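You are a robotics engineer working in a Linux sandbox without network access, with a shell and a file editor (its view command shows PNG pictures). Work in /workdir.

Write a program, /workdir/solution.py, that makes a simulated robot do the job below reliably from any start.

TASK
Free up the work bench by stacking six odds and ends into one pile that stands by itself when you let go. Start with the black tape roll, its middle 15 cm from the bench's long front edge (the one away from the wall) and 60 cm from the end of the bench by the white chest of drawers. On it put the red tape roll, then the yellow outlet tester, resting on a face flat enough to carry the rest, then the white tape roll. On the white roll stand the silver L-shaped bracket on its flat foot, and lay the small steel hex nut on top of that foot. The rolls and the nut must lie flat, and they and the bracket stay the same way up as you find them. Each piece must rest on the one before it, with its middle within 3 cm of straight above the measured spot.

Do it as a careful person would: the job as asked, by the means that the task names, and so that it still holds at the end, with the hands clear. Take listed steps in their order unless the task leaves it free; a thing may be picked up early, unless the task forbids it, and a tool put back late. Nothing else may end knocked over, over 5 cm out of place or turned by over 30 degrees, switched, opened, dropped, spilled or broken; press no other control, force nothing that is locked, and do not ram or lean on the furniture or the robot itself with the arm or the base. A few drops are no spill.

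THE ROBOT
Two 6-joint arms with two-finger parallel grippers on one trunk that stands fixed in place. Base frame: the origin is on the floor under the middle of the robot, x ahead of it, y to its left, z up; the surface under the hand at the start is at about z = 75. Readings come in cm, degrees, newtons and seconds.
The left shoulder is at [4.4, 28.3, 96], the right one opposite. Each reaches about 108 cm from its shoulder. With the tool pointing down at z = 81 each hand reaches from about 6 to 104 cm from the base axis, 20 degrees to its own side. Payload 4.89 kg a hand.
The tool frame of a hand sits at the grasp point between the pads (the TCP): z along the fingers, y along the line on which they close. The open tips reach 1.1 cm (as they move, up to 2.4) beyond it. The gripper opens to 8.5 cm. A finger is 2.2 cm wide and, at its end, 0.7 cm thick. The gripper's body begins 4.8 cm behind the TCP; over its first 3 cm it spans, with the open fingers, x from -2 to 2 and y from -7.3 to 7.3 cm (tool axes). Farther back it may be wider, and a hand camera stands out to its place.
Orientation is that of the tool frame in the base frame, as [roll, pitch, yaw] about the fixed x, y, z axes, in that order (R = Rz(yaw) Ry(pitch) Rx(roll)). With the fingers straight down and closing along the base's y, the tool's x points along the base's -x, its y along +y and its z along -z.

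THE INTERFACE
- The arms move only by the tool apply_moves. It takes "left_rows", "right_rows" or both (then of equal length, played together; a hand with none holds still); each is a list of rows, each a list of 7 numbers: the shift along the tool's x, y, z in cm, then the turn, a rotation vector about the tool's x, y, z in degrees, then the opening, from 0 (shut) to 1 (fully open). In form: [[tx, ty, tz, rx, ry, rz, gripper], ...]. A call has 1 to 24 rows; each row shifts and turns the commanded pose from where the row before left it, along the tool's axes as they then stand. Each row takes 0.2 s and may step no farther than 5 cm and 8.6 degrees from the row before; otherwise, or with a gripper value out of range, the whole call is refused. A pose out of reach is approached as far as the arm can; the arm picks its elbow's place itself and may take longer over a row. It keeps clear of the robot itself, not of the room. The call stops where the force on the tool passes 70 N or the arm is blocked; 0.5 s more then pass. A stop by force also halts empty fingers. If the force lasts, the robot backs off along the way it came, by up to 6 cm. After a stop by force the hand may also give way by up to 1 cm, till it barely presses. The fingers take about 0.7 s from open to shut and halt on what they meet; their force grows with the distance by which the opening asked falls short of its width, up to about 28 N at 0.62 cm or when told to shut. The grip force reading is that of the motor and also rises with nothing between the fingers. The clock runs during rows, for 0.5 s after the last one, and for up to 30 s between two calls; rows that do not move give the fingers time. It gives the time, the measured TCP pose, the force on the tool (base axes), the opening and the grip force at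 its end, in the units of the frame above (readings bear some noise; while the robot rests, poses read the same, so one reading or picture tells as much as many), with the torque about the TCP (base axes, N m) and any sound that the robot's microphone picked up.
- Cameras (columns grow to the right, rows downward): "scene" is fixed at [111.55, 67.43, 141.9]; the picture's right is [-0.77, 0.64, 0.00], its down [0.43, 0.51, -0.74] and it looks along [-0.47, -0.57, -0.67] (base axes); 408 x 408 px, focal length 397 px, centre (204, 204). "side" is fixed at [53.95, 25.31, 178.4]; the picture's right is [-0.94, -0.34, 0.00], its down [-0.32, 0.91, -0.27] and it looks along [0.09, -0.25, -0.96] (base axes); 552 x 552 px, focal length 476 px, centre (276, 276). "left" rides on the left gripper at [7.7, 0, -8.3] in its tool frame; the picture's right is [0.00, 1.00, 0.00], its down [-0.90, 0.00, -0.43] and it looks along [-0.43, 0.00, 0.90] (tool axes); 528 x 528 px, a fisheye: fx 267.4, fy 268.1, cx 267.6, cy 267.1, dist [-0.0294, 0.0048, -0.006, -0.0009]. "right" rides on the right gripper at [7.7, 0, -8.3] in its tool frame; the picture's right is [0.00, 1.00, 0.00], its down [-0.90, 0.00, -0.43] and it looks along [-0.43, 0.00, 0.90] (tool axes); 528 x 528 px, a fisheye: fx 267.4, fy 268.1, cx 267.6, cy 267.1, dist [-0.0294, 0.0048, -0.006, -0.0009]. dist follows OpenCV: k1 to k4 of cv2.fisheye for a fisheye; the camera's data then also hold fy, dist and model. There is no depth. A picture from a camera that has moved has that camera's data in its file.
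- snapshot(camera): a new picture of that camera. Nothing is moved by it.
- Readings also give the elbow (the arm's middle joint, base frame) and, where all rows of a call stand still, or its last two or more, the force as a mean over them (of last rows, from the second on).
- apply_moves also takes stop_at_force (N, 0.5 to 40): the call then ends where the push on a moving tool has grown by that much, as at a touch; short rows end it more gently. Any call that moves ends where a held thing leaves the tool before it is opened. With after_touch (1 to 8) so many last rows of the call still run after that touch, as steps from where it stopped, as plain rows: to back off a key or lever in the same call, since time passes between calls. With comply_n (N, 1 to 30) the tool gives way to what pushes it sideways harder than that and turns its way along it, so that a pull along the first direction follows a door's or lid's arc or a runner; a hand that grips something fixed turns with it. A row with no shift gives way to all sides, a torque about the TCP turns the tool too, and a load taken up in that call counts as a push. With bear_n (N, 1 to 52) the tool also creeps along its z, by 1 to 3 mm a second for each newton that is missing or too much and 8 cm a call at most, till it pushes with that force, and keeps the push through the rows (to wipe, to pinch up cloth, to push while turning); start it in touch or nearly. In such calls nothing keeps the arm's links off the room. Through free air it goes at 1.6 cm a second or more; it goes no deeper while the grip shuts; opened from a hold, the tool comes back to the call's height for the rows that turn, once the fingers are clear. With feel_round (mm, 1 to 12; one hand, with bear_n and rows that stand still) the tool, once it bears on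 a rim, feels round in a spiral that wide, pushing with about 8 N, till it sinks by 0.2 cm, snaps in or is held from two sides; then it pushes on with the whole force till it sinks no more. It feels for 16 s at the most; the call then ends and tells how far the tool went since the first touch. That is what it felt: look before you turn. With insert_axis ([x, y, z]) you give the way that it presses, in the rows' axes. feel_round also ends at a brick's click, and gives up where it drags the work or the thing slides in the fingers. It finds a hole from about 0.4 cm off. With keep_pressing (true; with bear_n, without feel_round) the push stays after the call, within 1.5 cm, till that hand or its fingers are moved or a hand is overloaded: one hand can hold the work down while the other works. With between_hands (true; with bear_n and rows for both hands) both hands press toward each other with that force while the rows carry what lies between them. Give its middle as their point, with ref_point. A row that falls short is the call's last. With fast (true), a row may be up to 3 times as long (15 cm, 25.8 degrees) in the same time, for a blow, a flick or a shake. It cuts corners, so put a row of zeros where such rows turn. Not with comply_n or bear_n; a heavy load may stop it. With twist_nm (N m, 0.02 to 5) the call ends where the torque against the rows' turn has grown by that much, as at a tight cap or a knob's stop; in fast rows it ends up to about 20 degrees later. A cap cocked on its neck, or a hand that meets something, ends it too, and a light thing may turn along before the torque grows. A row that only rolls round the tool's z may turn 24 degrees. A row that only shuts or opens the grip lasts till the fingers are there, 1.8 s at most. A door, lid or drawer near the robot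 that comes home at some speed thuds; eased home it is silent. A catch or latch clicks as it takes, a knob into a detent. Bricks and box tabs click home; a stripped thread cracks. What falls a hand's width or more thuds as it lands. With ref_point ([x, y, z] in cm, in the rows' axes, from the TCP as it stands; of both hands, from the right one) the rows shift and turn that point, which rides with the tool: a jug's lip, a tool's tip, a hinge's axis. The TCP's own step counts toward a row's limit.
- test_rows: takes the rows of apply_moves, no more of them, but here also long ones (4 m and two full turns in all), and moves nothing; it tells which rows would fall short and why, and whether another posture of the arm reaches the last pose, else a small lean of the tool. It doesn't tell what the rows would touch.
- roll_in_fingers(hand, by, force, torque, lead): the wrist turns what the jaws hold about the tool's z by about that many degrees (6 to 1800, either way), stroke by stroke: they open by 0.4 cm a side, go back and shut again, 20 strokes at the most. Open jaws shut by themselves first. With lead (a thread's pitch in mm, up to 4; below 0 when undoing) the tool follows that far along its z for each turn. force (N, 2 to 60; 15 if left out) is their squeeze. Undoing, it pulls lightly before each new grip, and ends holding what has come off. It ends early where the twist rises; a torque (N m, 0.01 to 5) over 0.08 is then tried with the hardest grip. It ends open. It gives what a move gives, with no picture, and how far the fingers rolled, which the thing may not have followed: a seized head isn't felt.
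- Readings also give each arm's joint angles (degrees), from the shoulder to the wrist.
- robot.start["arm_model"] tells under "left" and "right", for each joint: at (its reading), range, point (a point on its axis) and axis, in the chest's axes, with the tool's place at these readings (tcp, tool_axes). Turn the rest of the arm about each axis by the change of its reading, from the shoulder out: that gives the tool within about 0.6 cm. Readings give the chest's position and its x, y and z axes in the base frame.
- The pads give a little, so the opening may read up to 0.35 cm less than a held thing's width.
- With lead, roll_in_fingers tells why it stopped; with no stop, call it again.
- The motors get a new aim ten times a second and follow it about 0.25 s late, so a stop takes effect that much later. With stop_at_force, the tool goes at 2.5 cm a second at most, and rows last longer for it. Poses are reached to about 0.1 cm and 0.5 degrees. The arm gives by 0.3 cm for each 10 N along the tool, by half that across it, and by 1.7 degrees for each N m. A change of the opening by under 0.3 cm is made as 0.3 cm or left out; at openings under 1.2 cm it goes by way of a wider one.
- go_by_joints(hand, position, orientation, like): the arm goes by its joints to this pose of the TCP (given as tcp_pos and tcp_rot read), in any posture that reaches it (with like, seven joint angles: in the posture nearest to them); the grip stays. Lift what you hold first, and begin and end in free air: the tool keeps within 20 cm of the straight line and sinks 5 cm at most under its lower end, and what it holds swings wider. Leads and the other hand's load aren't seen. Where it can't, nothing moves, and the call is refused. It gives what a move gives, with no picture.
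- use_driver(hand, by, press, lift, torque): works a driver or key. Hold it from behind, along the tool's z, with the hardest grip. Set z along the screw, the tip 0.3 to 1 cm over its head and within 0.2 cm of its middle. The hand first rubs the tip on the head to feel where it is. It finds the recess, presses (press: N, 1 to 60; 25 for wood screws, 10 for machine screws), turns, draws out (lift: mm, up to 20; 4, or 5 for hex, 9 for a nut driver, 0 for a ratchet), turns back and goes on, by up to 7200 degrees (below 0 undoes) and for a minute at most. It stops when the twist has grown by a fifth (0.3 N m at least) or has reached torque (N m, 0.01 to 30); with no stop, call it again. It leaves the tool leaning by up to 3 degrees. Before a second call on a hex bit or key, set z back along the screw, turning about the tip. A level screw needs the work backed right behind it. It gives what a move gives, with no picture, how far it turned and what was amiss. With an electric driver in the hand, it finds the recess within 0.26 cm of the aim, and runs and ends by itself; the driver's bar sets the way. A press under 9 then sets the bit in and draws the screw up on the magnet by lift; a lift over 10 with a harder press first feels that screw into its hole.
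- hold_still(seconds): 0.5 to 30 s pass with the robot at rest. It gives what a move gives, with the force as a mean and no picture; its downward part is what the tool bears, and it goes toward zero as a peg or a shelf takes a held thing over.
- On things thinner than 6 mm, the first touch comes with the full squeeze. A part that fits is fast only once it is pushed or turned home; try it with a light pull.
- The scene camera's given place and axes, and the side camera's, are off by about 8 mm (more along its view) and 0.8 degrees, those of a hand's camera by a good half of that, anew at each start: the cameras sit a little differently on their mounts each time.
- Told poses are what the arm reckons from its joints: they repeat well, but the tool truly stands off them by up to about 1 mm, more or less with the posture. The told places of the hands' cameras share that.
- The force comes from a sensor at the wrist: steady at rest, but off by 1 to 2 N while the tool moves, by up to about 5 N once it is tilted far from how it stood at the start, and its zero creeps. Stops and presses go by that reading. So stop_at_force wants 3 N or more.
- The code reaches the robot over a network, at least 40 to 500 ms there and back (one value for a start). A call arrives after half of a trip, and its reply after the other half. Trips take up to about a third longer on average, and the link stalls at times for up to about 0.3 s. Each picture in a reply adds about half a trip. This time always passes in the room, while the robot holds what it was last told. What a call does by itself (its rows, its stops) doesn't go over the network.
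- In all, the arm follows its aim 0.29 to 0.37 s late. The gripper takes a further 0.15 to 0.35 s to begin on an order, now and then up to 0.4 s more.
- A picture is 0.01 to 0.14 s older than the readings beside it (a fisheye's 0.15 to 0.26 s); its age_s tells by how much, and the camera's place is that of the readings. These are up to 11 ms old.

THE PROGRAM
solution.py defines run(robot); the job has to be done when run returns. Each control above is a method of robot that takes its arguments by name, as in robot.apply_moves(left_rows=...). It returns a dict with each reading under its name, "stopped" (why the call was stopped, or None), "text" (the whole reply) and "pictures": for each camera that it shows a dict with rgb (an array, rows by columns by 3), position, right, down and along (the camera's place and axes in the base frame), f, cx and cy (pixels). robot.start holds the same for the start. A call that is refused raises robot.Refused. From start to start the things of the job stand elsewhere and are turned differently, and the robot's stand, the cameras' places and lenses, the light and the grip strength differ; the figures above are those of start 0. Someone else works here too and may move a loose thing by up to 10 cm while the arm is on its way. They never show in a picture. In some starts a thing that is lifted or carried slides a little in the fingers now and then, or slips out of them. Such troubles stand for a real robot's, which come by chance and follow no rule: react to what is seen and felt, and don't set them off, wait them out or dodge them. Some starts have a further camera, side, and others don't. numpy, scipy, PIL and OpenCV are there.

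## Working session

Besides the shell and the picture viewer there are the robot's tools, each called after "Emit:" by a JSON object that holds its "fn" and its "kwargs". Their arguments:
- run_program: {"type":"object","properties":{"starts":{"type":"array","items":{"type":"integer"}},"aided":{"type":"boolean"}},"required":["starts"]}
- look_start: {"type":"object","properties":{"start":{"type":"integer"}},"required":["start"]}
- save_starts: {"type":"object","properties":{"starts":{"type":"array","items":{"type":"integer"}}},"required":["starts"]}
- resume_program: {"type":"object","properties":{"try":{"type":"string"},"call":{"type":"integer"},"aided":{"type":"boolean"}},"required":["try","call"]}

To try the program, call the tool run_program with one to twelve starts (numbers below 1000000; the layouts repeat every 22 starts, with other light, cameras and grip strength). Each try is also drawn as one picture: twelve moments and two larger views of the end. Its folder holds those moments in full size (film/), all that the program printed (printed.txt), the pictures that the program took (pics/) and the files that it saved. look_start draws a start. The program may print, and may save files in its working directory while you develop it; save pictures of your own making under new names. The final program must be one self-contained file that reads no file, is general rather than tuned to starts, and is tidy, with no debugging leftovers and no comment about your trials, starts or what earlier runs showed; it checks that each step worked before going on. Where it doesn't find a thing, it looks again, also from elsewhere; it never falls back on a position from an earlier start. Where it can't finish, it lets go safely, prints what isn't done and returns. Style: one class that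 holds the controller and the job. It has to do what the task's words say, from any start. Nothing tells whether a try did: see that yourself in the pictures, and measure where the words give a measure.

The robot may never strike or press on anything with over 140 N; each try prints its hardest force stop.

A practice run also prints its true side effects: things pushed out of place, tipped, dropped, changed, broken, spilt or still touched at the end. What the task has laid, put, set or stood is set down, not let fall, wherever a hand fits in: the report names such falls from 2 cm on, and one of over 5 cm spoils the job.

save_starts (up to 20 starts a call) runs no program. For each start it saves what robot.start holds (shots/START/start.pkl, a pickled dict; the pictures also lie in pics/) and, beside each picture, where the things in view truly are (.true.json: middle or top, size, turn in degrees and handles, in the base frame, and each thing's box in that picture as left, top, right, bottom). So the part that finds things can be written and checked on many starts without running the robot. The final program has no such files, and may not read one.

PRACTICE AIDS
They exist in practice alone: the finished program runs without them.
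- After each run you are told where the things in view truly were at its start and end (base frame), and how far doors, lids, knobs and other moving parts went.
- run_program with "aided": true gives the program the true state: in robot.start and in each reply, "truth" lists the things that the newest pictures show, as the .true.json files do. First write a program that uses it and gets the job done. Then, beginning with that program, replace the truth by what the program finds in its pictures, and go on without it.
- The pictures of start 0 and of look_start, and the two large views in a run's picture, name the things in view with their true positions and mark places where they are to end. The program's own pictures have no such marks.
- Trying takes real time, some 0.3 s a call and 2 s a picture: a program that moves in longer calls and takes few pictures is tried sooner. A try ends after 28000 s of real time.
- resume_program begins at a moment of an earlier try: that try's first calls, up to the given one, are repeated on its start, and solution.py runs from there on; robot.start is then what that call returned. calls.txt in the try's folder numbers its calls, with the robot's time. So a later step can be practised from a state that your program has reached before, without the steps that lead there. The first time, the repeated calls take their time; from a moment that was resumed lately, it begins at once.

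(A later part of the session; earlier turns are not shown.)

View /workdir/view/a.png

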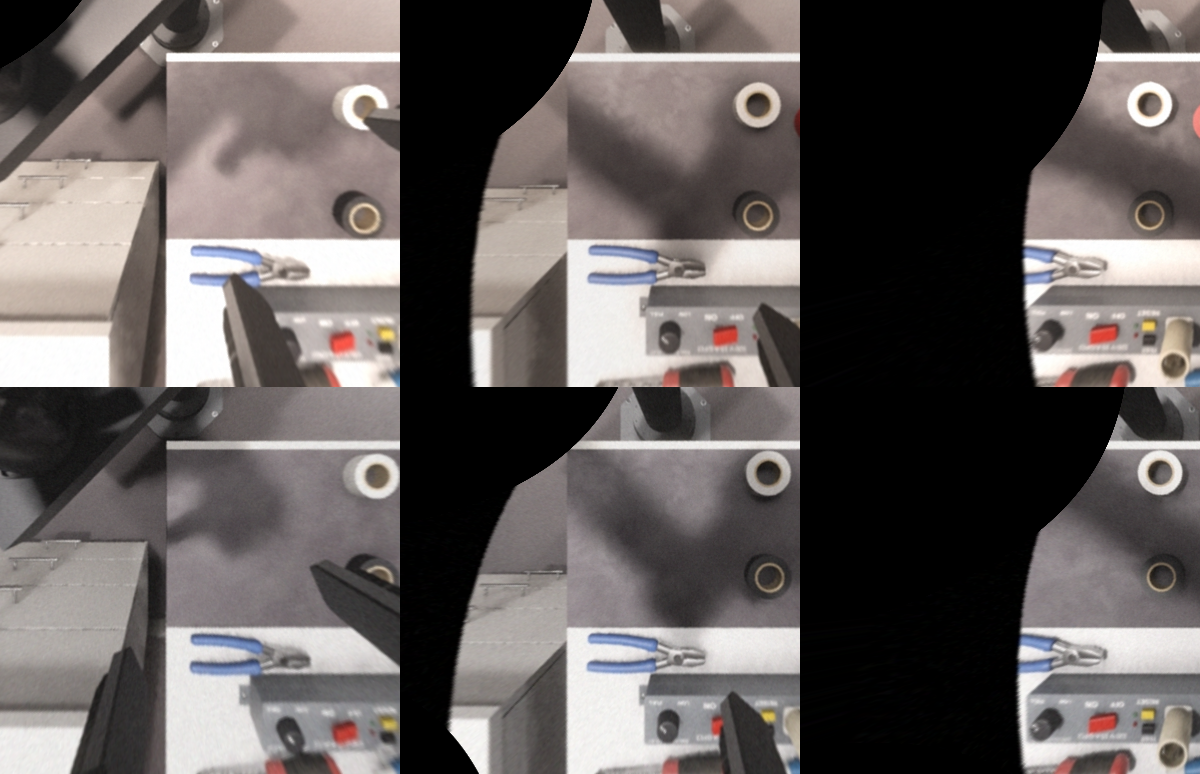

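```bash
cd /workdir/dev && wc -l sol.py && sed -n 1,420p sol.py
```

```text
1018 sol.py
"""Stacks six odds and ends into one free-standing pile on the work bench."""
import itertools
from collections import Counter

import cv2
import numpy as np
from scipy import ndimage
from scipy.optimize import least_squares, linear_sum_assignment
from scipy.spatial.transform import Rotation


class Stacker:
    """Finds the bench and the pieces with the hand cameras, and builds the pile piece by piece.

    Units are cm, degrees and newtons. A pose is a 4 x 4 matrix in the base frame; that of a piece has its origin in
    the middle of its underside. A stance is a tool pose written as [x, y, z, yaw, tilt]: the fingers point down but
    for a tilt about the level line on which they close. Places on the bench are given as (u, v): u runs along the
    front edge from the end by the chest of drawers, v from the front edge toward the wall.
    """

    BENCH = 75.0
    SPOT = (60.0, 15.0)
    ORDER = ('black roll', 'red roll', 'tester', 'white roll', 'bracket', 'nut')

    # The height at which a piece carries the next one.
    HEIGHT = {'roll': 1.9, 'tester': 2.7, 'bracket': 0.2, 'nut': 0.8}
    # The room that a piece takes up, as upright cylinders (x, y, radius, top). The bracket's toe points along x.
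    SOLIDS = {
        'roll': [(0, 0, 3.1, 1.9)],
        'tester': [(-1, 0, 2.0, 2.7), (1, 0, 2.0, 2.7), (-3.5, 0, 1.0, 2.0), (3.5, 0, 1.0, 2.0)],
        'bracket': [(-2.9, y, 0.45, 6.0) for y in (-1.6, -0.8, 0, 0.8, 1.6)] + [(-1, 0, 2.4, 0.2), (1, 0, 2.4, 0.2)],
        'nut': [(0, 0, 0.95, 0.8)]}
    # Ways to hold a piece: the point between the pads, the yaws of the hand, the width held, the opening on the way
    # in, the height of the finger tips, the largest tilt and a cost for the less secure way.
    GRIPS = {
        'roll': [dict(point=(0, 0, 1.1), yaws=range(0, 360, 15), width=6.2, opening=7.9, tips=0.25, lean=25, cost=0)],
        'tester': [dict(point=(0, 0, 1.5), yaws=(0, 180), width=3.2, opening=5.4, tips=0.4, lean=30, cost=0)],
        'bracket': [dict(point=(-2.9, 0, 4.6), yaws=(90, 270), width=0.2, opening=2.8, tips=2.8, lean=45, cost=0),
                    dict(point=(-2.9, 0, 4.6), yaws=(0, 180), width=4.0, opening=6.2, tips=2.8, lean=45, cost=1.5)],
        'nut': [dict(point=(0, 0, 0.45), yaws=range(0, 360, 60), width=1.6, opening=3.2, tips=0.1, lean=20, cost=0)]}
    # How far a carried piece stays above what it passes over.
    HEADROOM = {'roll': 1.8, 'tester': 2.2, 'bracket': 2.6, 'nut': 1.5}
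    # The match of outline and picture from which a piece counts as seen: from afar, from close by, and on the pile.
    FAR_MATCH = {'roll': 0.38, 'tester': 0.36, 'bracket': 0.31, 'nut': 0.3}
    NEAR_MATCH = {'roll': 0.46, 'tester': 0.48, 'bracket': 0.43, 'nut': 0.38}
    PILE_MATCH = {'roll': 0.45, 'tester': 0.45, 'bracket': 0.36, 'nut': 0.19}

    FULL_OPENING = 8.52
    LENS = (7.7, 0.0, -8.3)
    SAFE_HEIGHT = BENCH + 12
    PARKED = {'left': (48, 42, 105, 0, 0), 'right': (48, -42, 105, 0, 0)}
    UP = np.array([0, 0, 1.0, 0, 0])

    def __init__(self, robot):
        self.robot = robot
        self.now = robot.start
        self.arms = {hand: self._arm_measures(hand) for hand in self.PARKED}
        self.opening = dict.fromkeys(self.arms, self.FULL_OPENING)
        self.mounts = {camera: np.eye(4) for camera in ('scene', 'side', *self.arms)}
        self.outlines = self._make_outlines()
        self.hand = 'left'
        self.corner = None
        self.clutter = np.zeros((0, 4))
        self.poses = {}
        self.pile = []
        self.held = None
        self.misses = Counter()
        self.regrips = Counter()
        self.placings = Counter()

    # ------------------------------------------------------------------ geometry

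    @staticmethod
    def _wrap(angle):
        return (angle + 180.0) % 360.0 - 180.0

    @staticmethod
    def _flat(x, y, z, yaw=0.0):
        c, s = np.cos(np.radians(yaw)), np.sin(np.radians(yaw))
        return np.array([[c, -s, 0, x], [s, c, 0, y], [0, 0, 1, z], [0, 0, 0, 1.0]])

    @staticmethod
    def _shift(steps):
        """Poses for rows of [x, y, z, turn about x, y, z]."""
        steps = np.asarray(steps, float)
        out = np.zeros(steps.shape[:-1] + (4, 4))
        out[..., :3, :3] = Rotation.from_rotvec(steps[..., 3:], degrees=True).as_matrix()
        out[..., :3, 3], out[..., 3, 3] = steps[..., :3], 1
        return out

    @staticmethod
    def _apply(pose, points):
        return np.asarray(points, float) @ pose[:3, :3].T + pose[:3, 3]

    @staticmethod
    def _yaw(pose):
        return np.degrees(np.arctan2(pose[1, 0], pose[0, 0]))

    @staticmethod
    def _lean(pose):
        return np.degrees(np.arccos(min(pose[2, 2], 1.0)))

    @staticmethod
    def _apart(a, b):
        return np.hypot(*(a - b)[:2, 3])

    @staticmethod
    def _kind(name):
        return name.split()[-1]

    def _plane(self, frame, xs, ys, z=0.0):
        return self._apply(frame, np.dstack([*np.meshgrid(xs, ys), np.full((len(ys), len(xs)), z)]))

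    def _on_bench(self, u, v):
        return self.corner @ self._flat(u, -v, 0)

    def _bench_place(self, pose):
        u, y, _ = self._apply(np.linalg.inv(self.corner), pose[:3, 3])
        return u, -y

    def _solids(self, without=(), above=-np.inf):
        """The cylinders that the pieces take up, as far as they stand higher than a level."""
        solids = [(*self._apply(pose, (x, y, 0))[:2], radius, pose[2, 3] + top)
                  for name, pose in self.poses.items() if name not in without
                  for x, y, radius, top in self.SOLIDS[self._kind(name)]]
        return np.array([s for s in solids if s[3] > above + 0.3]).reshape(-1, 4)

    @staticmethod
    def _beside(points, solids):
        return np.hypot(points[..., None, 0] - solids[:, 0], points[..., None, 1] - solids[:, 1]) - solids[:, 2]

    def _clearance(self, points, solids):
        return np.maximum(self._beside(points, solids), points[:, None, 2] - solids[:, 3]).min(initial=99)

    def _rise_needed(self, points, solids, headroom):
        above = points[:, None, 2] - solids[:, 3]
        return max(0.0, headroom - above[self._beside(points, solids) < 1.3].min(initial=99))

    # ------------------------------------------------------------------ the arms and hands

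    def _arm_measures(self, hand):
        model = self.robot.start['arm_model'][hand]
        point, axis = np.array(model['point']), np.array(model['axis'])
        links = [point[3] - point[1], point[4] - point[3]]
        return dict(base=np.array(self.robot.start['chest position']) + [point[0, 0], point[0, 1], point[1, 2]],
                    length=sum(np.linalg.norm(np.cross(link, axis[1])) for link in links),
                    offset=(point[5] - point[0]) @ axis[1],
                    wrist=abs((point[6] - point[5]) @ axis[5]),
                    hand=abs((model['tcp'] - point[5]) @ axis[6]))

    def _frame(self, stance):
        c, s = np.cos(np.radians(stance[4])), np.sin(np.radians(stance[4]))
        return self._flat(*stance[:4]) @ np.array([[-c, 0, s, 0], [0, 1, 0, 0], [-s, 0, -c, 0], [0, 0, 0, 1]])

    def _tool(self, hand=None):
        hand = hand or self.hand
        frame = self._flat(*self.now[hand + '_tcp_pos'])
        frame[:3, :3] = Rotation.from_euler('xyz', self.now[hand + '_tcp_rot'], degrees=True).as_matrix()
        return frame

    def _stance(self, frame=None):
        """The stance of a tool pose, or else that in which the working hand stands."""
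        frame = self._tool() if frame is None else frame
        yaw, tilt = np.degrees(np.arctan2([-frame[0, 1], -frame[2, 0]], [frame[1, 1], -frame[2, 2]]))
        return self._unwind(self.hand, [*frame[:3, 3], yaw, tilt])

    def _bearing(self, hand, point):
        x, y = np.asarray(point[:2]) - self.arms[hand]['base'][:2]
        sideways = np.clip(self.arms[hand]['offset'] / (np.hypot(x, y) + 1e-6), -1, 1)
        return np.degrees(np.arctan2(y, x) - np.arcsin(sideways))

    def _unwind(self, hand, stance):
        """The same stance with the wrist within half a turn of straight."""
        stance, bearing = np.array(stance, float), self._bearing(hand, stance)
        stance[3] = bearing + self._wrap(stance[3] - bearing)
        return stance

    def _slack(self, hand, stance):
        """How much reach the arm has to spare in a stance."""
        arm, frame = self.arms[hand], self._frame(stance)
        wrist = frame[:3, 3] - arm['hand'] * frame[:3, 2]
        bearing = np.radians(self._bearing(hand, wrist))
        side = np.array([-np.sin(bearing), np.cos(bearing), 0])
        link = np.cross(frame[:3, 2], side)
        link /= np.linalg.norm(link)
        if link @ frame[:3, 0] > np.cos(np.radians(15)):
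            return -np.inf
        return arm['length'] - np.linalg.norm(wrist - arm['wrist'] * link - arm['offset'] * side - arm['base'])

    def _within_reach(self, stance):
        stance = np.array(stance, float)
        inward = self.arms[self.hand]['base'][:2] - stance[:2]
        for _ in range(3):
            slack = self._slack(self.hand, stance)
            if -np.inf < slack < 0.5:
                stance[:2] += inward / np.hypot(*inward) * (0.55 - slack)
        return stance

    @staticmethod
    def _tip(opening):
        """How far the finger tips reach beyond the TCP; they swing on arcs."""
        return np.sqrt(5.715 ** 2 - (opening / 2 - 0.55) ** 2) - 3.29

    def _hand_points(self, opening):
        """Points along the outer edges of the fingers, the gripper's body and its camera, in the tool frame."""
        tip, y = self._tip(opening), opening / 2
        edge = np.array([(0, y, tip), (1.1, y, tip), (1.1, y + 0.75, tip), (1.1, y + 1.3, tip - 2.5),
                         (1.4, y + 2.6, tip - 4.5), (2, y + 3.05, -4.8), (2, max(6.4, y + 3.05), -7), (2, 2, -4.8),
                         (2, 0, -4.8), (4, 1, -7.8), (4, 3, -12)])
        edges = [edge * (sx, sy, 1) for sx in (-1, 1) for sy in (-1, 1)]
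        edges += [[(4, 0, -11), (6, side, -7.3), (9.8, side, -7.3), (11, side, -11)] for side in (-1.8, 1.8)]
        return np.vstack([edge[:1] for edge in edges] + [self._lines(edge, 0.8)[:, :3] for edge in edges])

    # ------------------------------------------------------------------ motion of the working hand

    def _play(self, rows, **guard):
        """Plays rows with the present opening, and tells whether they ran to their end."""
        rows = [[*map(float, row), self.opening[self.hand] / self.FULL_OPENING] for row in rows]
        for i in range(0, len(rows), 24):
            self.now = self.robot.apply_moves(**{self.hand + '_rows': rows[i:i + 24]}, **guard)
            if self.now['stopped']:
                return False
        return True

    def _set_opening(self, opening):
        self.opening[self.hand] = opening
        self._play(np.zeros((3, 6)))

    def _follow(self, path, step=4.0, rest=2, **guard):
        """Goes through stances by so many cm a row, and comes to rest."""
        path = np.vstack([self._stance(), path])
        legs = np.diff(path, axis=0)
        effort = np.maximum(np.linalg.norm(legs[:, :3], axis=1) / step, np.hypot(legs[:, 3], legs[:, 4]) / 7.5)
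        along = np.concatenate([[0], np.cumsum(effort + 1e-9)])
        frames = [self._frame([np.interp(s, along, column) for column in path.T])
                  for s in np.linspace(0, along[-1], int(along[-1]) + 2)[1:]]
        moves = [np.linalg.inv(a) @ b for a, b in zip([self._tool()] + frames, frames)]
        rows = [[*move[:3, 3], *Rotation.from_matrix(move[:3, :3]).as_rotvec(degrees=True)] for move in moves]
        return self._play(rows + [[0] * 6] * rest, **guard)

    def _route(self, corners, points, solids, headroom):
        """Stances along the corners, raised where the given points of the tool would come near a solid."""
        path = np.vstack([np.linspace(a, b, int(max(np.hypot(*(b - a)[:2]), *abs(b - a)[3:] / 4)) + 2)
                          for a, b in itertools.pairwise(corners)])
        steps_apart = abs(np.subtract.outer(range(len(path)), range(len(path))))
        for _ in range(2):
            for stance in path:
                stance[2] += self._rise_needed(self._apply(self._frame(stance), points), solids, headroom)
            path[:, 2] = (path[:, 2] - 1.2 * steps_apart).max(axis=1)
            path = np.array([self._within_reach(stance) for stance in path])
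        return path

    def _travel(self, goal):
        """Takes the empty hand, wide open, over everything on the bench to a stance."""
        goal = self._within_reach(self._unwind(self.hand, goal))
        ends = np.array([self._stance(), goal])
        if np.hypot(*(goal - ends[0])[:2]) > 3 or abs(goal[3] - ends[0, 3]) > 15:
            ends[:, 2] = np.maximum(ends[:, 2], self.SAFE_HEIGHT)
        self.opening[self.hand] = self.FULL_OPENING
        path = self._route(ends, self._hand_points(self.FULL_OPENING), self._solids(), 2.0)
        if not self._follow(np.vstack([path, goal])):
            self._rise(6)

    def _rise(self, height):
        return self._follow([self._within_reach(self._stance() + height * self.UP)], 1.5)

    def _use(self, hand):
        if hand != self.hand:
            self._travel(self.PARKED[self.hand])
            self.hand = hand

    @staticmethod
    def _nearer_hand(pose):
        return 'left' if pose[1, 3] > 4 else 'right'

    # ------------------------------------------------------------------ pictures

    def _view(self, camera, picture):
        """A picture with its told pose, a mask of what the hand leaves in sight, and its edges."""
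        view = dict(picture, camera=camera, told=np.eye(4))
        view['told'][:3] = np.column_stack([picture[key] for key in ('right', 'down', 'along', 'position')])
        free = np.zeros(picture['rgb'].shape[:2], np.uint8)
        free[2:-2, 2:-2] = 1
        if camera in self.arms:
            rows, cols = np.indices(free.shape)
            free[np.hypot(cols - view['cx'], rows - view['cy']) > 0.99 * view['f']] = 0
            for hull in self._hand_hulls(max(self.now[camera + '_width'], 0)):
                pixels = self._pixels(view, self._apply(self._tool(camera), hull))
                cv2.fillConvexPoly(free, cv2.convexHull(pixels.astype(np.int32)), 0)
            free = cv2.erode(free, np.ones((5, 5), np.uint8))
        view['free'] = free.astype(np.float32)
        view['image'] = np.log(picture['rgb'].astype(np.float32) + 20)
        view['edges'] = self._edge_field(view['image']) * view['free'][..., None]
        return view

    def _hand_hulls(self, opening):
        """The pads, the finger links and the gripper's body as convex clouds of points in the tool frame."""
        tip, y = self._tip(opening), opening / 2
        parts = [[(1.1, y, tip), (1.1, y + 0.75, tip), (1.1, y, tip - 3.8), (1.1, y + 1.3, tip - 2),
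                  (1.3, y + 2, tip - 3.8)],
                 [(1.9, y + 0.1, tip - 3.8), (1.9, y + 2.8, tip - 3.8), (1.9, y + 3.6, -4.8), (1.9, 7.3, -7),
                  (1.9, 0.5, -8.3), (1.9, 7.3, -8.3)],
                 [(2, 0, -4.8), (2, 3.5, -4.8), (3.8, 0, -7.8), (3.8, 5, -8.3), (6, 0, -8.3)]]
        for part, side in itertools.product(parts, (-1, 1)):
            corners = np.vstack([np.array(part) * (sx, side, 1) for sx in (-1, 1)])
            yield np.linspace(corners[:, None], corners[None], 5).reshape(-1, 3)

    @staticmethod
    def _edge_field(image):
        """Edges as vectors at twice their angle, so that polarity drops out, evened out for contrast."""
        smooth = cv2.GaussianBlur(image, (0, 0), 0.8)
        gx, gy = cv2.Scharr(smooth, -1, 1, 0) / 32, cv2.Scharr(smooth, -1, 0, 1) / 32
        xx, yy, xy = (gx * gx).sum(2), (gy * gy).sum(2), (gx * gy).sum(2)
        size = np.sqrt(xx + yy) + 1e-6
        peak = cv2.GaussianBlur(cv2.dilate(size, np.ones((5, 5), np.uint8)), (0, 0), 1.5)
        return np.dstack([xx - yy, 2 * xy]) / (size * (peak + 0.03))[..., None]

    def _eye(self, view):
        return view['told'] @ self.mounts[view['camera']]

    def _pixels(self, view, points):
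        eye = self._eye(view)
        x, y, z = np.moveaxis((points - eye[:3, 3]) @ eye[:3, :3], -1, 0)
        if 'dist' in view:
            radius = np.hypot(x, y) + 1e-9
            angle = np.minimum(np.arctan2(radius, z), 1.4)
            scale = angle * np.polyval([*view['dist'][::-1], 1], angle * angle) / radius
        else:
            scale = 1 / np.maximum(z, 1e-3)
        return np.stack([view['cx'] + view['f'] * x * scale,
                         view['cy'] + view.get('fy', view['f']) * y * scale], -1).astype(np.float32)

    @staticmethod
    def _sample(image, pixels):
        return cv2.remap(image, pixels, None, cv2.INTER_LINEAR)

    def _warp(self, view, points):
        """The picture at a grid of points, whether they are in sight, and how finely a level face is seen there."""
        pixels = self._pixels(view, points)
        ray = self._eye(view)[:3, 3] - points
        seen = self._sample(view['free'], pixels)
        return self._sample(view['image'], pixels), seen, seen * ray[..., 2] ** 2 / np.sum(ray * ray, -1) ** 2

    def _look(self):
        return self._view(self.hand, self.robot.snapshot(camera=self.hand)['pictures'][self.hand])

    def _look_at(self, pose, distance, turn=0):
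        """Takes a picture of a place from a distance, with the wrist turned by about so much from straight."""
        points, solids, options = self._hand_points(self.FULL_OPENING), self._solids(), []
        yaw = self._bearing(self.hand, pose[:3, 3]) + turn
        for more, tilt, slant in itertools.product(range(-180, 180, 15), range(0, 46, 5), (15, 25)):
            stance = self._unwind(self.hand, [*pose[:3, 3], yaw + more, tilt])
            sight = distance * np.array([-np.sin(np.radians(slant)), 0, np.cos(np.radians(slant))])
            stance[:3] -= self._frame(stance)[:3, :3] @ (self.LENS + sight)
            stance[2] = max(stance[2], self.SAFE_HEIGHT)
            stance[2] += self._rise_needed(self._apply(self._frame(stance), points), solids, 2.5)
            short = max(0, 0.8 - self._slack(self.hand, stance))
            options.append((abs(more) / 30 + tilt / 15 + slant / 20 + 5 * short, stance))
        self._travel(min(options, key=lambda option: option[0])[1])
        return self._look()

    def _look_over(self, places, distance, turn=0):
        views = []
        for place in places:
            self._use(self._nearer_hand(self._on_bench(*place)))
            views.append(self._look_at(self._on_bench(*place), distance, turn))
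        return views

    # ------------------------------------------------------------------ matching outlines to pictures

    @staticmethod
    def _ring(x, y, z, radius, count):
        a = np.linspace(0, 2 * np.pi, count, endpoint=False)
        return np.column_stack([x + radius * np.cos(a), y + radius * np.sin(a), z + 0 * a, -np.sin(a), np.cos(a), 0 * a])

    @staticmethod
    def _lines(corners, spacing):
        points = []
        for a, b in itertools.pairwise(np.array(corners, float)):
            length = np.linalg.norm(b - a)
            count = max(1, round(length / spacing))
            points += [[*(a + (b - a) * (i + 0.5) / count), *(b - a) / length] for i in range(count)]
        return np.array(points)

    def _make_outlines(self):
        """The edges that each kind of thing shows from above, as rows of a point and the edge's direction there."""
        def box(x, y, z):
            return self._lines([(x, y, z), (-x, y, z), (-x, -y, z), (x, -y, z), (x, y, z)], 0.3)

        holes = ((2.3, -0.8), (3.72, 0.8), (5.12, -0.8))
        hexagon = [(0.93 * np.cos(a), 0.93 * np.sin(a), 0.7) for a in np.radians(range(0, 361, 60))]
        return {
            'roll': np.vstack([self._ring(0, 0, 1.9, radius, 40) for radius in (1.71, 2.05, 3.11)]),
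            'tester': np.vstack([box(1.85, 1.33, 2.7), box(2.55, 1.58, 2.6)]),
            'bracket': np.vstack([
                self._lines([(-2.8, 2.02, 0.2), (3.02, 2.02, 0.2), (3.02, -2.02, 0.2), (-2.8, -2.02, 0.2)], 0.3),
                self._lines([(-2.9, 2.02, 0.2), (-2.9, 2.02, 6), (-2.9, -2.02, 6), (-2.9, -2.02, 0.2)], 0.4),
                self._lines([(-2.9, 2, 0.2), (-2.9, -2, 0.2)], 0.5),
                *[self._ring(d - 3, y, 0.2, 0.26, 12) for d, y in holes],
                *[self._ring(d, y, -2.9, 0.26, 6)[:, [2, 1, 0, 5, 4, 3]] for d, y in holes]]),
            'nut': np.vstack([self._ring(0, 0, 0.8, 0.42, 20), self._lines(hexagon, 0.23)]),
            'bench': np.vstack([self._lines([(90, 0, 0), (0, 0, 0), (0, -45, 0)], 0.7),
                                self._lines([(90, -1.25, 0), (0, -1.25, 0)], 0.7)])}

    def _weights(self, views, kind, pose):
        """How much each outline point counts in each view: not at all where hidden, more where it is seen large."""
        points, weights = self.outlines[kind][:, :3], []
        for view in views:
            weight = self._warp(view, self._apply(pose, points[None]))[2][0]
            eye = self._apply(np.linalg.inv(pose), self._eye(view)[:3, 3])
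            if kind == 'bracket' and eye[0] < -3.2:
                crossing = points + (eye - points) * (points[:, :1] + 2.9) / (points[:, :1] - eye[0])
                weight[(points[:, 0] > -2.85) & (abs(crossing[:, 1]) < 2.1) & (crossing[:, 2] < 6.1)] = 0
            weights.append(weight)
        return np.array(weights) / max(np.sum(weights), len(points) / 80 ** 2)

    def _scores(self, views, outline, poses, weights):
        turns = poses[:, :3, :3].transpose(0, 2, 1)
        points = outline[:, :3] @ turns + poses[:, None, :3, 3]
        ahead = points + 0.05 * outline[:, 3:] @ turns
```

```bash
cd /workdir/dev && cat common.py t_end.py wrap.py build.sh; ls ../runs
```

```text
import pickle, json, glob, numpy as np, cv2
def load(i): return pickle.load(open(f'/workdir/shots/{i}/start.pkl','rb'))
def truth(i):
    out={}
    for f in glob.glob(f'/workdir/shots/{i}/pics/*.true.json'):
        for t in json.load(open(f))['things']:
            out[(t['name'],tuple(t.get('centre',t.get('top'))))]=t
    return list(out.values())
def save(name,img): cv2.imwrite(f'/workdir/view/{name}.png',np.ascontiguousarray(img[...,::-1]) if img.ndim==3 else img)
from scipy.spatial.transform import Rotation as Rot
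def project(cam,P):
    P=np.asarray(P,float)-cam['position']
    x,y,z=P@cam['right'],P@cam['down'],P@cam['along']
    if cam.get('model')=='fisheye':
        r=np.hypot(x,y)+1e-9; th=np.arctan2(r,z); k=cam['dist']; t2=th*th
        d=th*(1+t2*(k[0]+t2*(k[1]+t2*(k[2]+t2*k[3]))))/r
        return np.stack([cam['cx']+cam['f']*x*d,cam['cy']+cam['fy']*y*d],-1)
    return np.stack([cam['cx']+cam['f']*x/z,cam['cy']+cam['f']*y/z],-1)
def ortho(cam,c,half,res,z,yaw=0):
    n=int(2*half/res); g=(np.arange(n)-(n-1)/2)*res
    U,V=np.meshgrid(g,-g); a=np.radians(yaw)
    P=np.stack([c[0]+U*np.cos(a)-V*np.sin(a),c[1]+U*np.sin(a)+V*np.cos(a),np.full_like(U,z)],-1)
    uv=project(cam,P).astype(np.float32)
    return cv2.remap(cam['rgb'],uv[...,0],uv[...,1],cv2.INTER_CUBIC)
def grid(im,res,step=1):
    im=im.copy(); n=im.shape[0]
    for k in range(-50,51):
        p=int(round((n-1)/2+k*step/res))
        if 0<=p<n:
            im[p,::4]=(0,255,0) if k==0 else (0,160,255); im[::4,p]=(0,255,0) if k==0 else (0,160,255)
    return im
def cam_from(png):
    c=json.load(open(png[:-4]+'.json'))
    c={k:(np.array(v) if isinstance(v,list) else v) for k,v in c.items()}
    c['rgb']=cv2.imread(png)[...,::-1].copy(); return c
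def runlog(d):
    L=pickle.load(open(f'/workdir/runs/{d}/log.pkl','rb'))
    P=[p for p in sorted(glob.glob(f'/workdir/runs/{d}/pics/*.png')) if '/000_' not in p]
    assert len(P)==len(L),(len(P),len(L))
    for l,p in zip(L,P): l['png']=p
    return L
RUNS=['004_start0','004_start18']+[f'005_start{i}' for i in (1,2,3,4,7,8,10,11,13,15,19,21)]
def sheet(name,ims,cols,scale=1.0):
    ims=list(ims); ims+=[ims[0]*0]*(-len(ims)%cols)
    m=np.vstack([np.hstack(ims[i:i+cols]) for i in range(0,len(ims),cols)])
    save(name,cv2.resize(m,None,fx=scale,fy=scale,interpolation=cv2.INTER_AREA if scale<1 else cv2.INTER_CUBIC))
def setup(d,cls):
    L=runlog(d)
    class R: start=load(int(d.split('start')[1]) if int(d.split('start')[1])<40 else 0)
    s=cls(R)
    def view(l):
        s.now=l['now']; return s._view(l['hand'],cam_from(l['png']))
    return s,L,view
A_=np.array([1,1])/2**.5;B_=np.array([1,-1])/2**.5
def true_corner(d):
    i=int(d.split('start')[1])%22
    b=[t for t in truth(i) if t['name']=='bench top'][0]; return np.array(b['top'][:2])-86*A_-35*B_
def replay(d,cls):
    L=runlog(d)
    class R: start=load(int(d.split('start')[1])%22)
    s=cls(R); s.mounts=L[-1]['mounts']; s.corner=L[-1]['corner']
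    def view(l):
        s.now=l['now']; s.hand=l['hand']; return s._view(l['hand'],cam_from(l['png']))
    return s,L,view
import os
def runs(*ns): return sorted(d for d in os.listdir('/workdir/runs') if int(d[:3]) in ns)
from common import *
import sol
ims=[]
for d in runs(6,7):
    s,L,view=replay(d,sol.Stacker); c=true_corner(d); got=s.corner[:2,3]-c
    ls=[l for l in L if l['stack'] and l['stack']==['_survey']]; vs=[view(l) for l in ls]
    P=s._flat(*c,75,45); us=np.arange(-12,12,.1)
    sc=s._scores(vs,s.outlines['bench'],np.array([P@s._flat(u,0,0) for u in us]),s._weights(vs,'bench',P))
    far=abs(us)>1
    print(d,len(vs),'got u%.1f'%(got@A_),'rough',[round((l['corner'][:2,3]-c)@A_,1) for l in ls[:2]],'true %.3f'%sc[~far].max(),'false %.3f at %.1f'%(sc[far].max(),us[far][sc[far].argmax()]),'base %.3f'%np.median(sc))
    if d[-3:] in('107','109'):
        pts=s._plane(P,np.arange(-25,35,.15),-np.arange(-8,50,.15),0)
        ims+=[np.clip(np.exp(s._warp(v,pts)[0])-20,0,255).astype(np.uint8) for v in vs[:3]]
sheet('a',ims,3,1)


# ---- development logging
import pickle, time, traceback
_stack, _log = [], []
def _say(*a):
    with open('dev.txt', 'a') as f: f.write(' '.join(map(str, a)) + '\n')
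def _fmt(x):
    if isinstance(x, np.ndarray) and x.shape == (4, 4): return '<%.2f %.2f %.2f y%.0f l%.1f>' % (*x[:3, 3], Stacker._yaw(x), Stacker._lean(x))
    if isinstance(x, np.ndarray): return str(x.round(2).tolist()) if x.size < 8 else '..'
    if isinstance(x, (float, np.floating)): return '%.2f' % x
    if isinstance(x, dict): return '{%s %s w%s y%s t%s}' % (x['name'], x['hand'], x['grip']['width'], x['yaw'], x['tilt']) if 'grip' in x else 'V'
    if isinstance(x, (list, tuple)): return '(' + ','.join(map(_fmt, x)) + ')' if len(x) < 7 else '[%d]' % len(x)
    return str(x)
def _trace(name):
    f = getattr(Stacker, name)
    def g(self, *a, **k):
        _stack.append(name); t = time.process_time()
        try: r = f(self, *a, **k)
        finally: _stack.pop()
        extra = ''
        if name in ('_confirm', '_see_held', '_see_on_pile', '_measure_bench'): extra = 'q=%.2f %s' % (self.last_fit[0], _fmt(self.last_fit[1]))
        if name == '_calibrate': extra = str({h: np.r_[self.mounts[h][:3, 3], Rotation.from_matrix(self.mounts[h][:3, :3]).as_rotvec(degrees=True)].round(2).tolist() for h in self.arms})
        if name in ('_take', '_carry', '_touch_down'): extra = '%s w=%s g=%s F=%s' % (_fmt(self._stance()), self.now[self.hand + '_width'], self.now[self.hand + '_grip_force'], self.now[self.hand + '_wrist_force'])
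        if name in ('_seek', '_survey'): extra = str({n: _fmt(p) for n, p in self.poses.items() if n in a or name == '_survey'})
        if not (name == '_seek' and not a):
            _say('%.0f' % self.now['t'], ' ' * len(_stack) + name[1:], *[_fmt(x) for x in a if not (isinstance(x, list) and len(x) > 6)], '->', _fmt(r), extra, '%.0fs' % (time.process_time() - t) if time.process_time() - t > 2 else '')
        return r
    setattr(Stacker, name, g)
_fit0, _play0, _look0 = Stacker._fit, Stacker._play, Stacker._look
def _fit1(self, *a, **k):
    self.last_fit = _fit0(self, *a, **k); return self.last_fit
def _play1(self, rows, **k):
    ok = _play0(self, rows, **k)
    if not ok and not ('_touch_down' in _stack and 'changed by' in self.now['stopped']): _say('   STOP', _stack, self.now['stopped'][:100], self.now[self.hand + '_wrist_force'])
    return ok
def _look1(self):
    r = self.robot.snapshot(camera=self.hand)
    _log.append(dict(tag=_stack[-1] if _stack else '', stack=list(_stack), hand=self.hand, now={k: v for k, v in self.now.items() if k not in ('pictures', 'text', 'truth', 'arm_model')},
                     truth=r.get('truth'), poses=dict(self.poses), held=self.held and dict(self.held), pile=list(self.pile), mounts=dict(self.mounts), corner=self.corner))
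    return self._view(self.hand, r['pictures'][self.hand])
Stacker._fit, Stacker._play, Stacker._look = _fit1, _play1, _look1
for _n in '_survey _calibrate _measure_bench _confirm _pick_out _seek _sweep _plan _take _note_obstacle _see_held _carry _touch_down _set_on_bench _set_down _put_aside _move _see_on_pile _check_pile'.split(): _trace(_n)
def run(robot):
    s = Stacker(robot)
    try: s.run()
    except Exception: _say(traceback.format_exc()); raise
    finally:
        _say('END', s.now['t'], s.pile, dict(s.misses), dict(s.regrips), dict(s.placings)); pickle.dump(_log, open('log.pkl', 'wb'))
cd /workdir/dev; if [ "$1" = final ]; then cp sol.py ../solution.py; else cat sol.py wrap.py > ../solution.py; fi
003_start0
004_start0
004_start18
005_start1
005_start10
005_start11
005_start13
005_start15
005_start19
005_start2
005_start21
005_start3
005_start4
005_start7
005_start8
006_start19
006_start5
007_start100
007_start101
007_start102
007_start103
007_start104
007_start105
007_start106
007_start107
007_start108
007_start109
007_start110
007_start111
```

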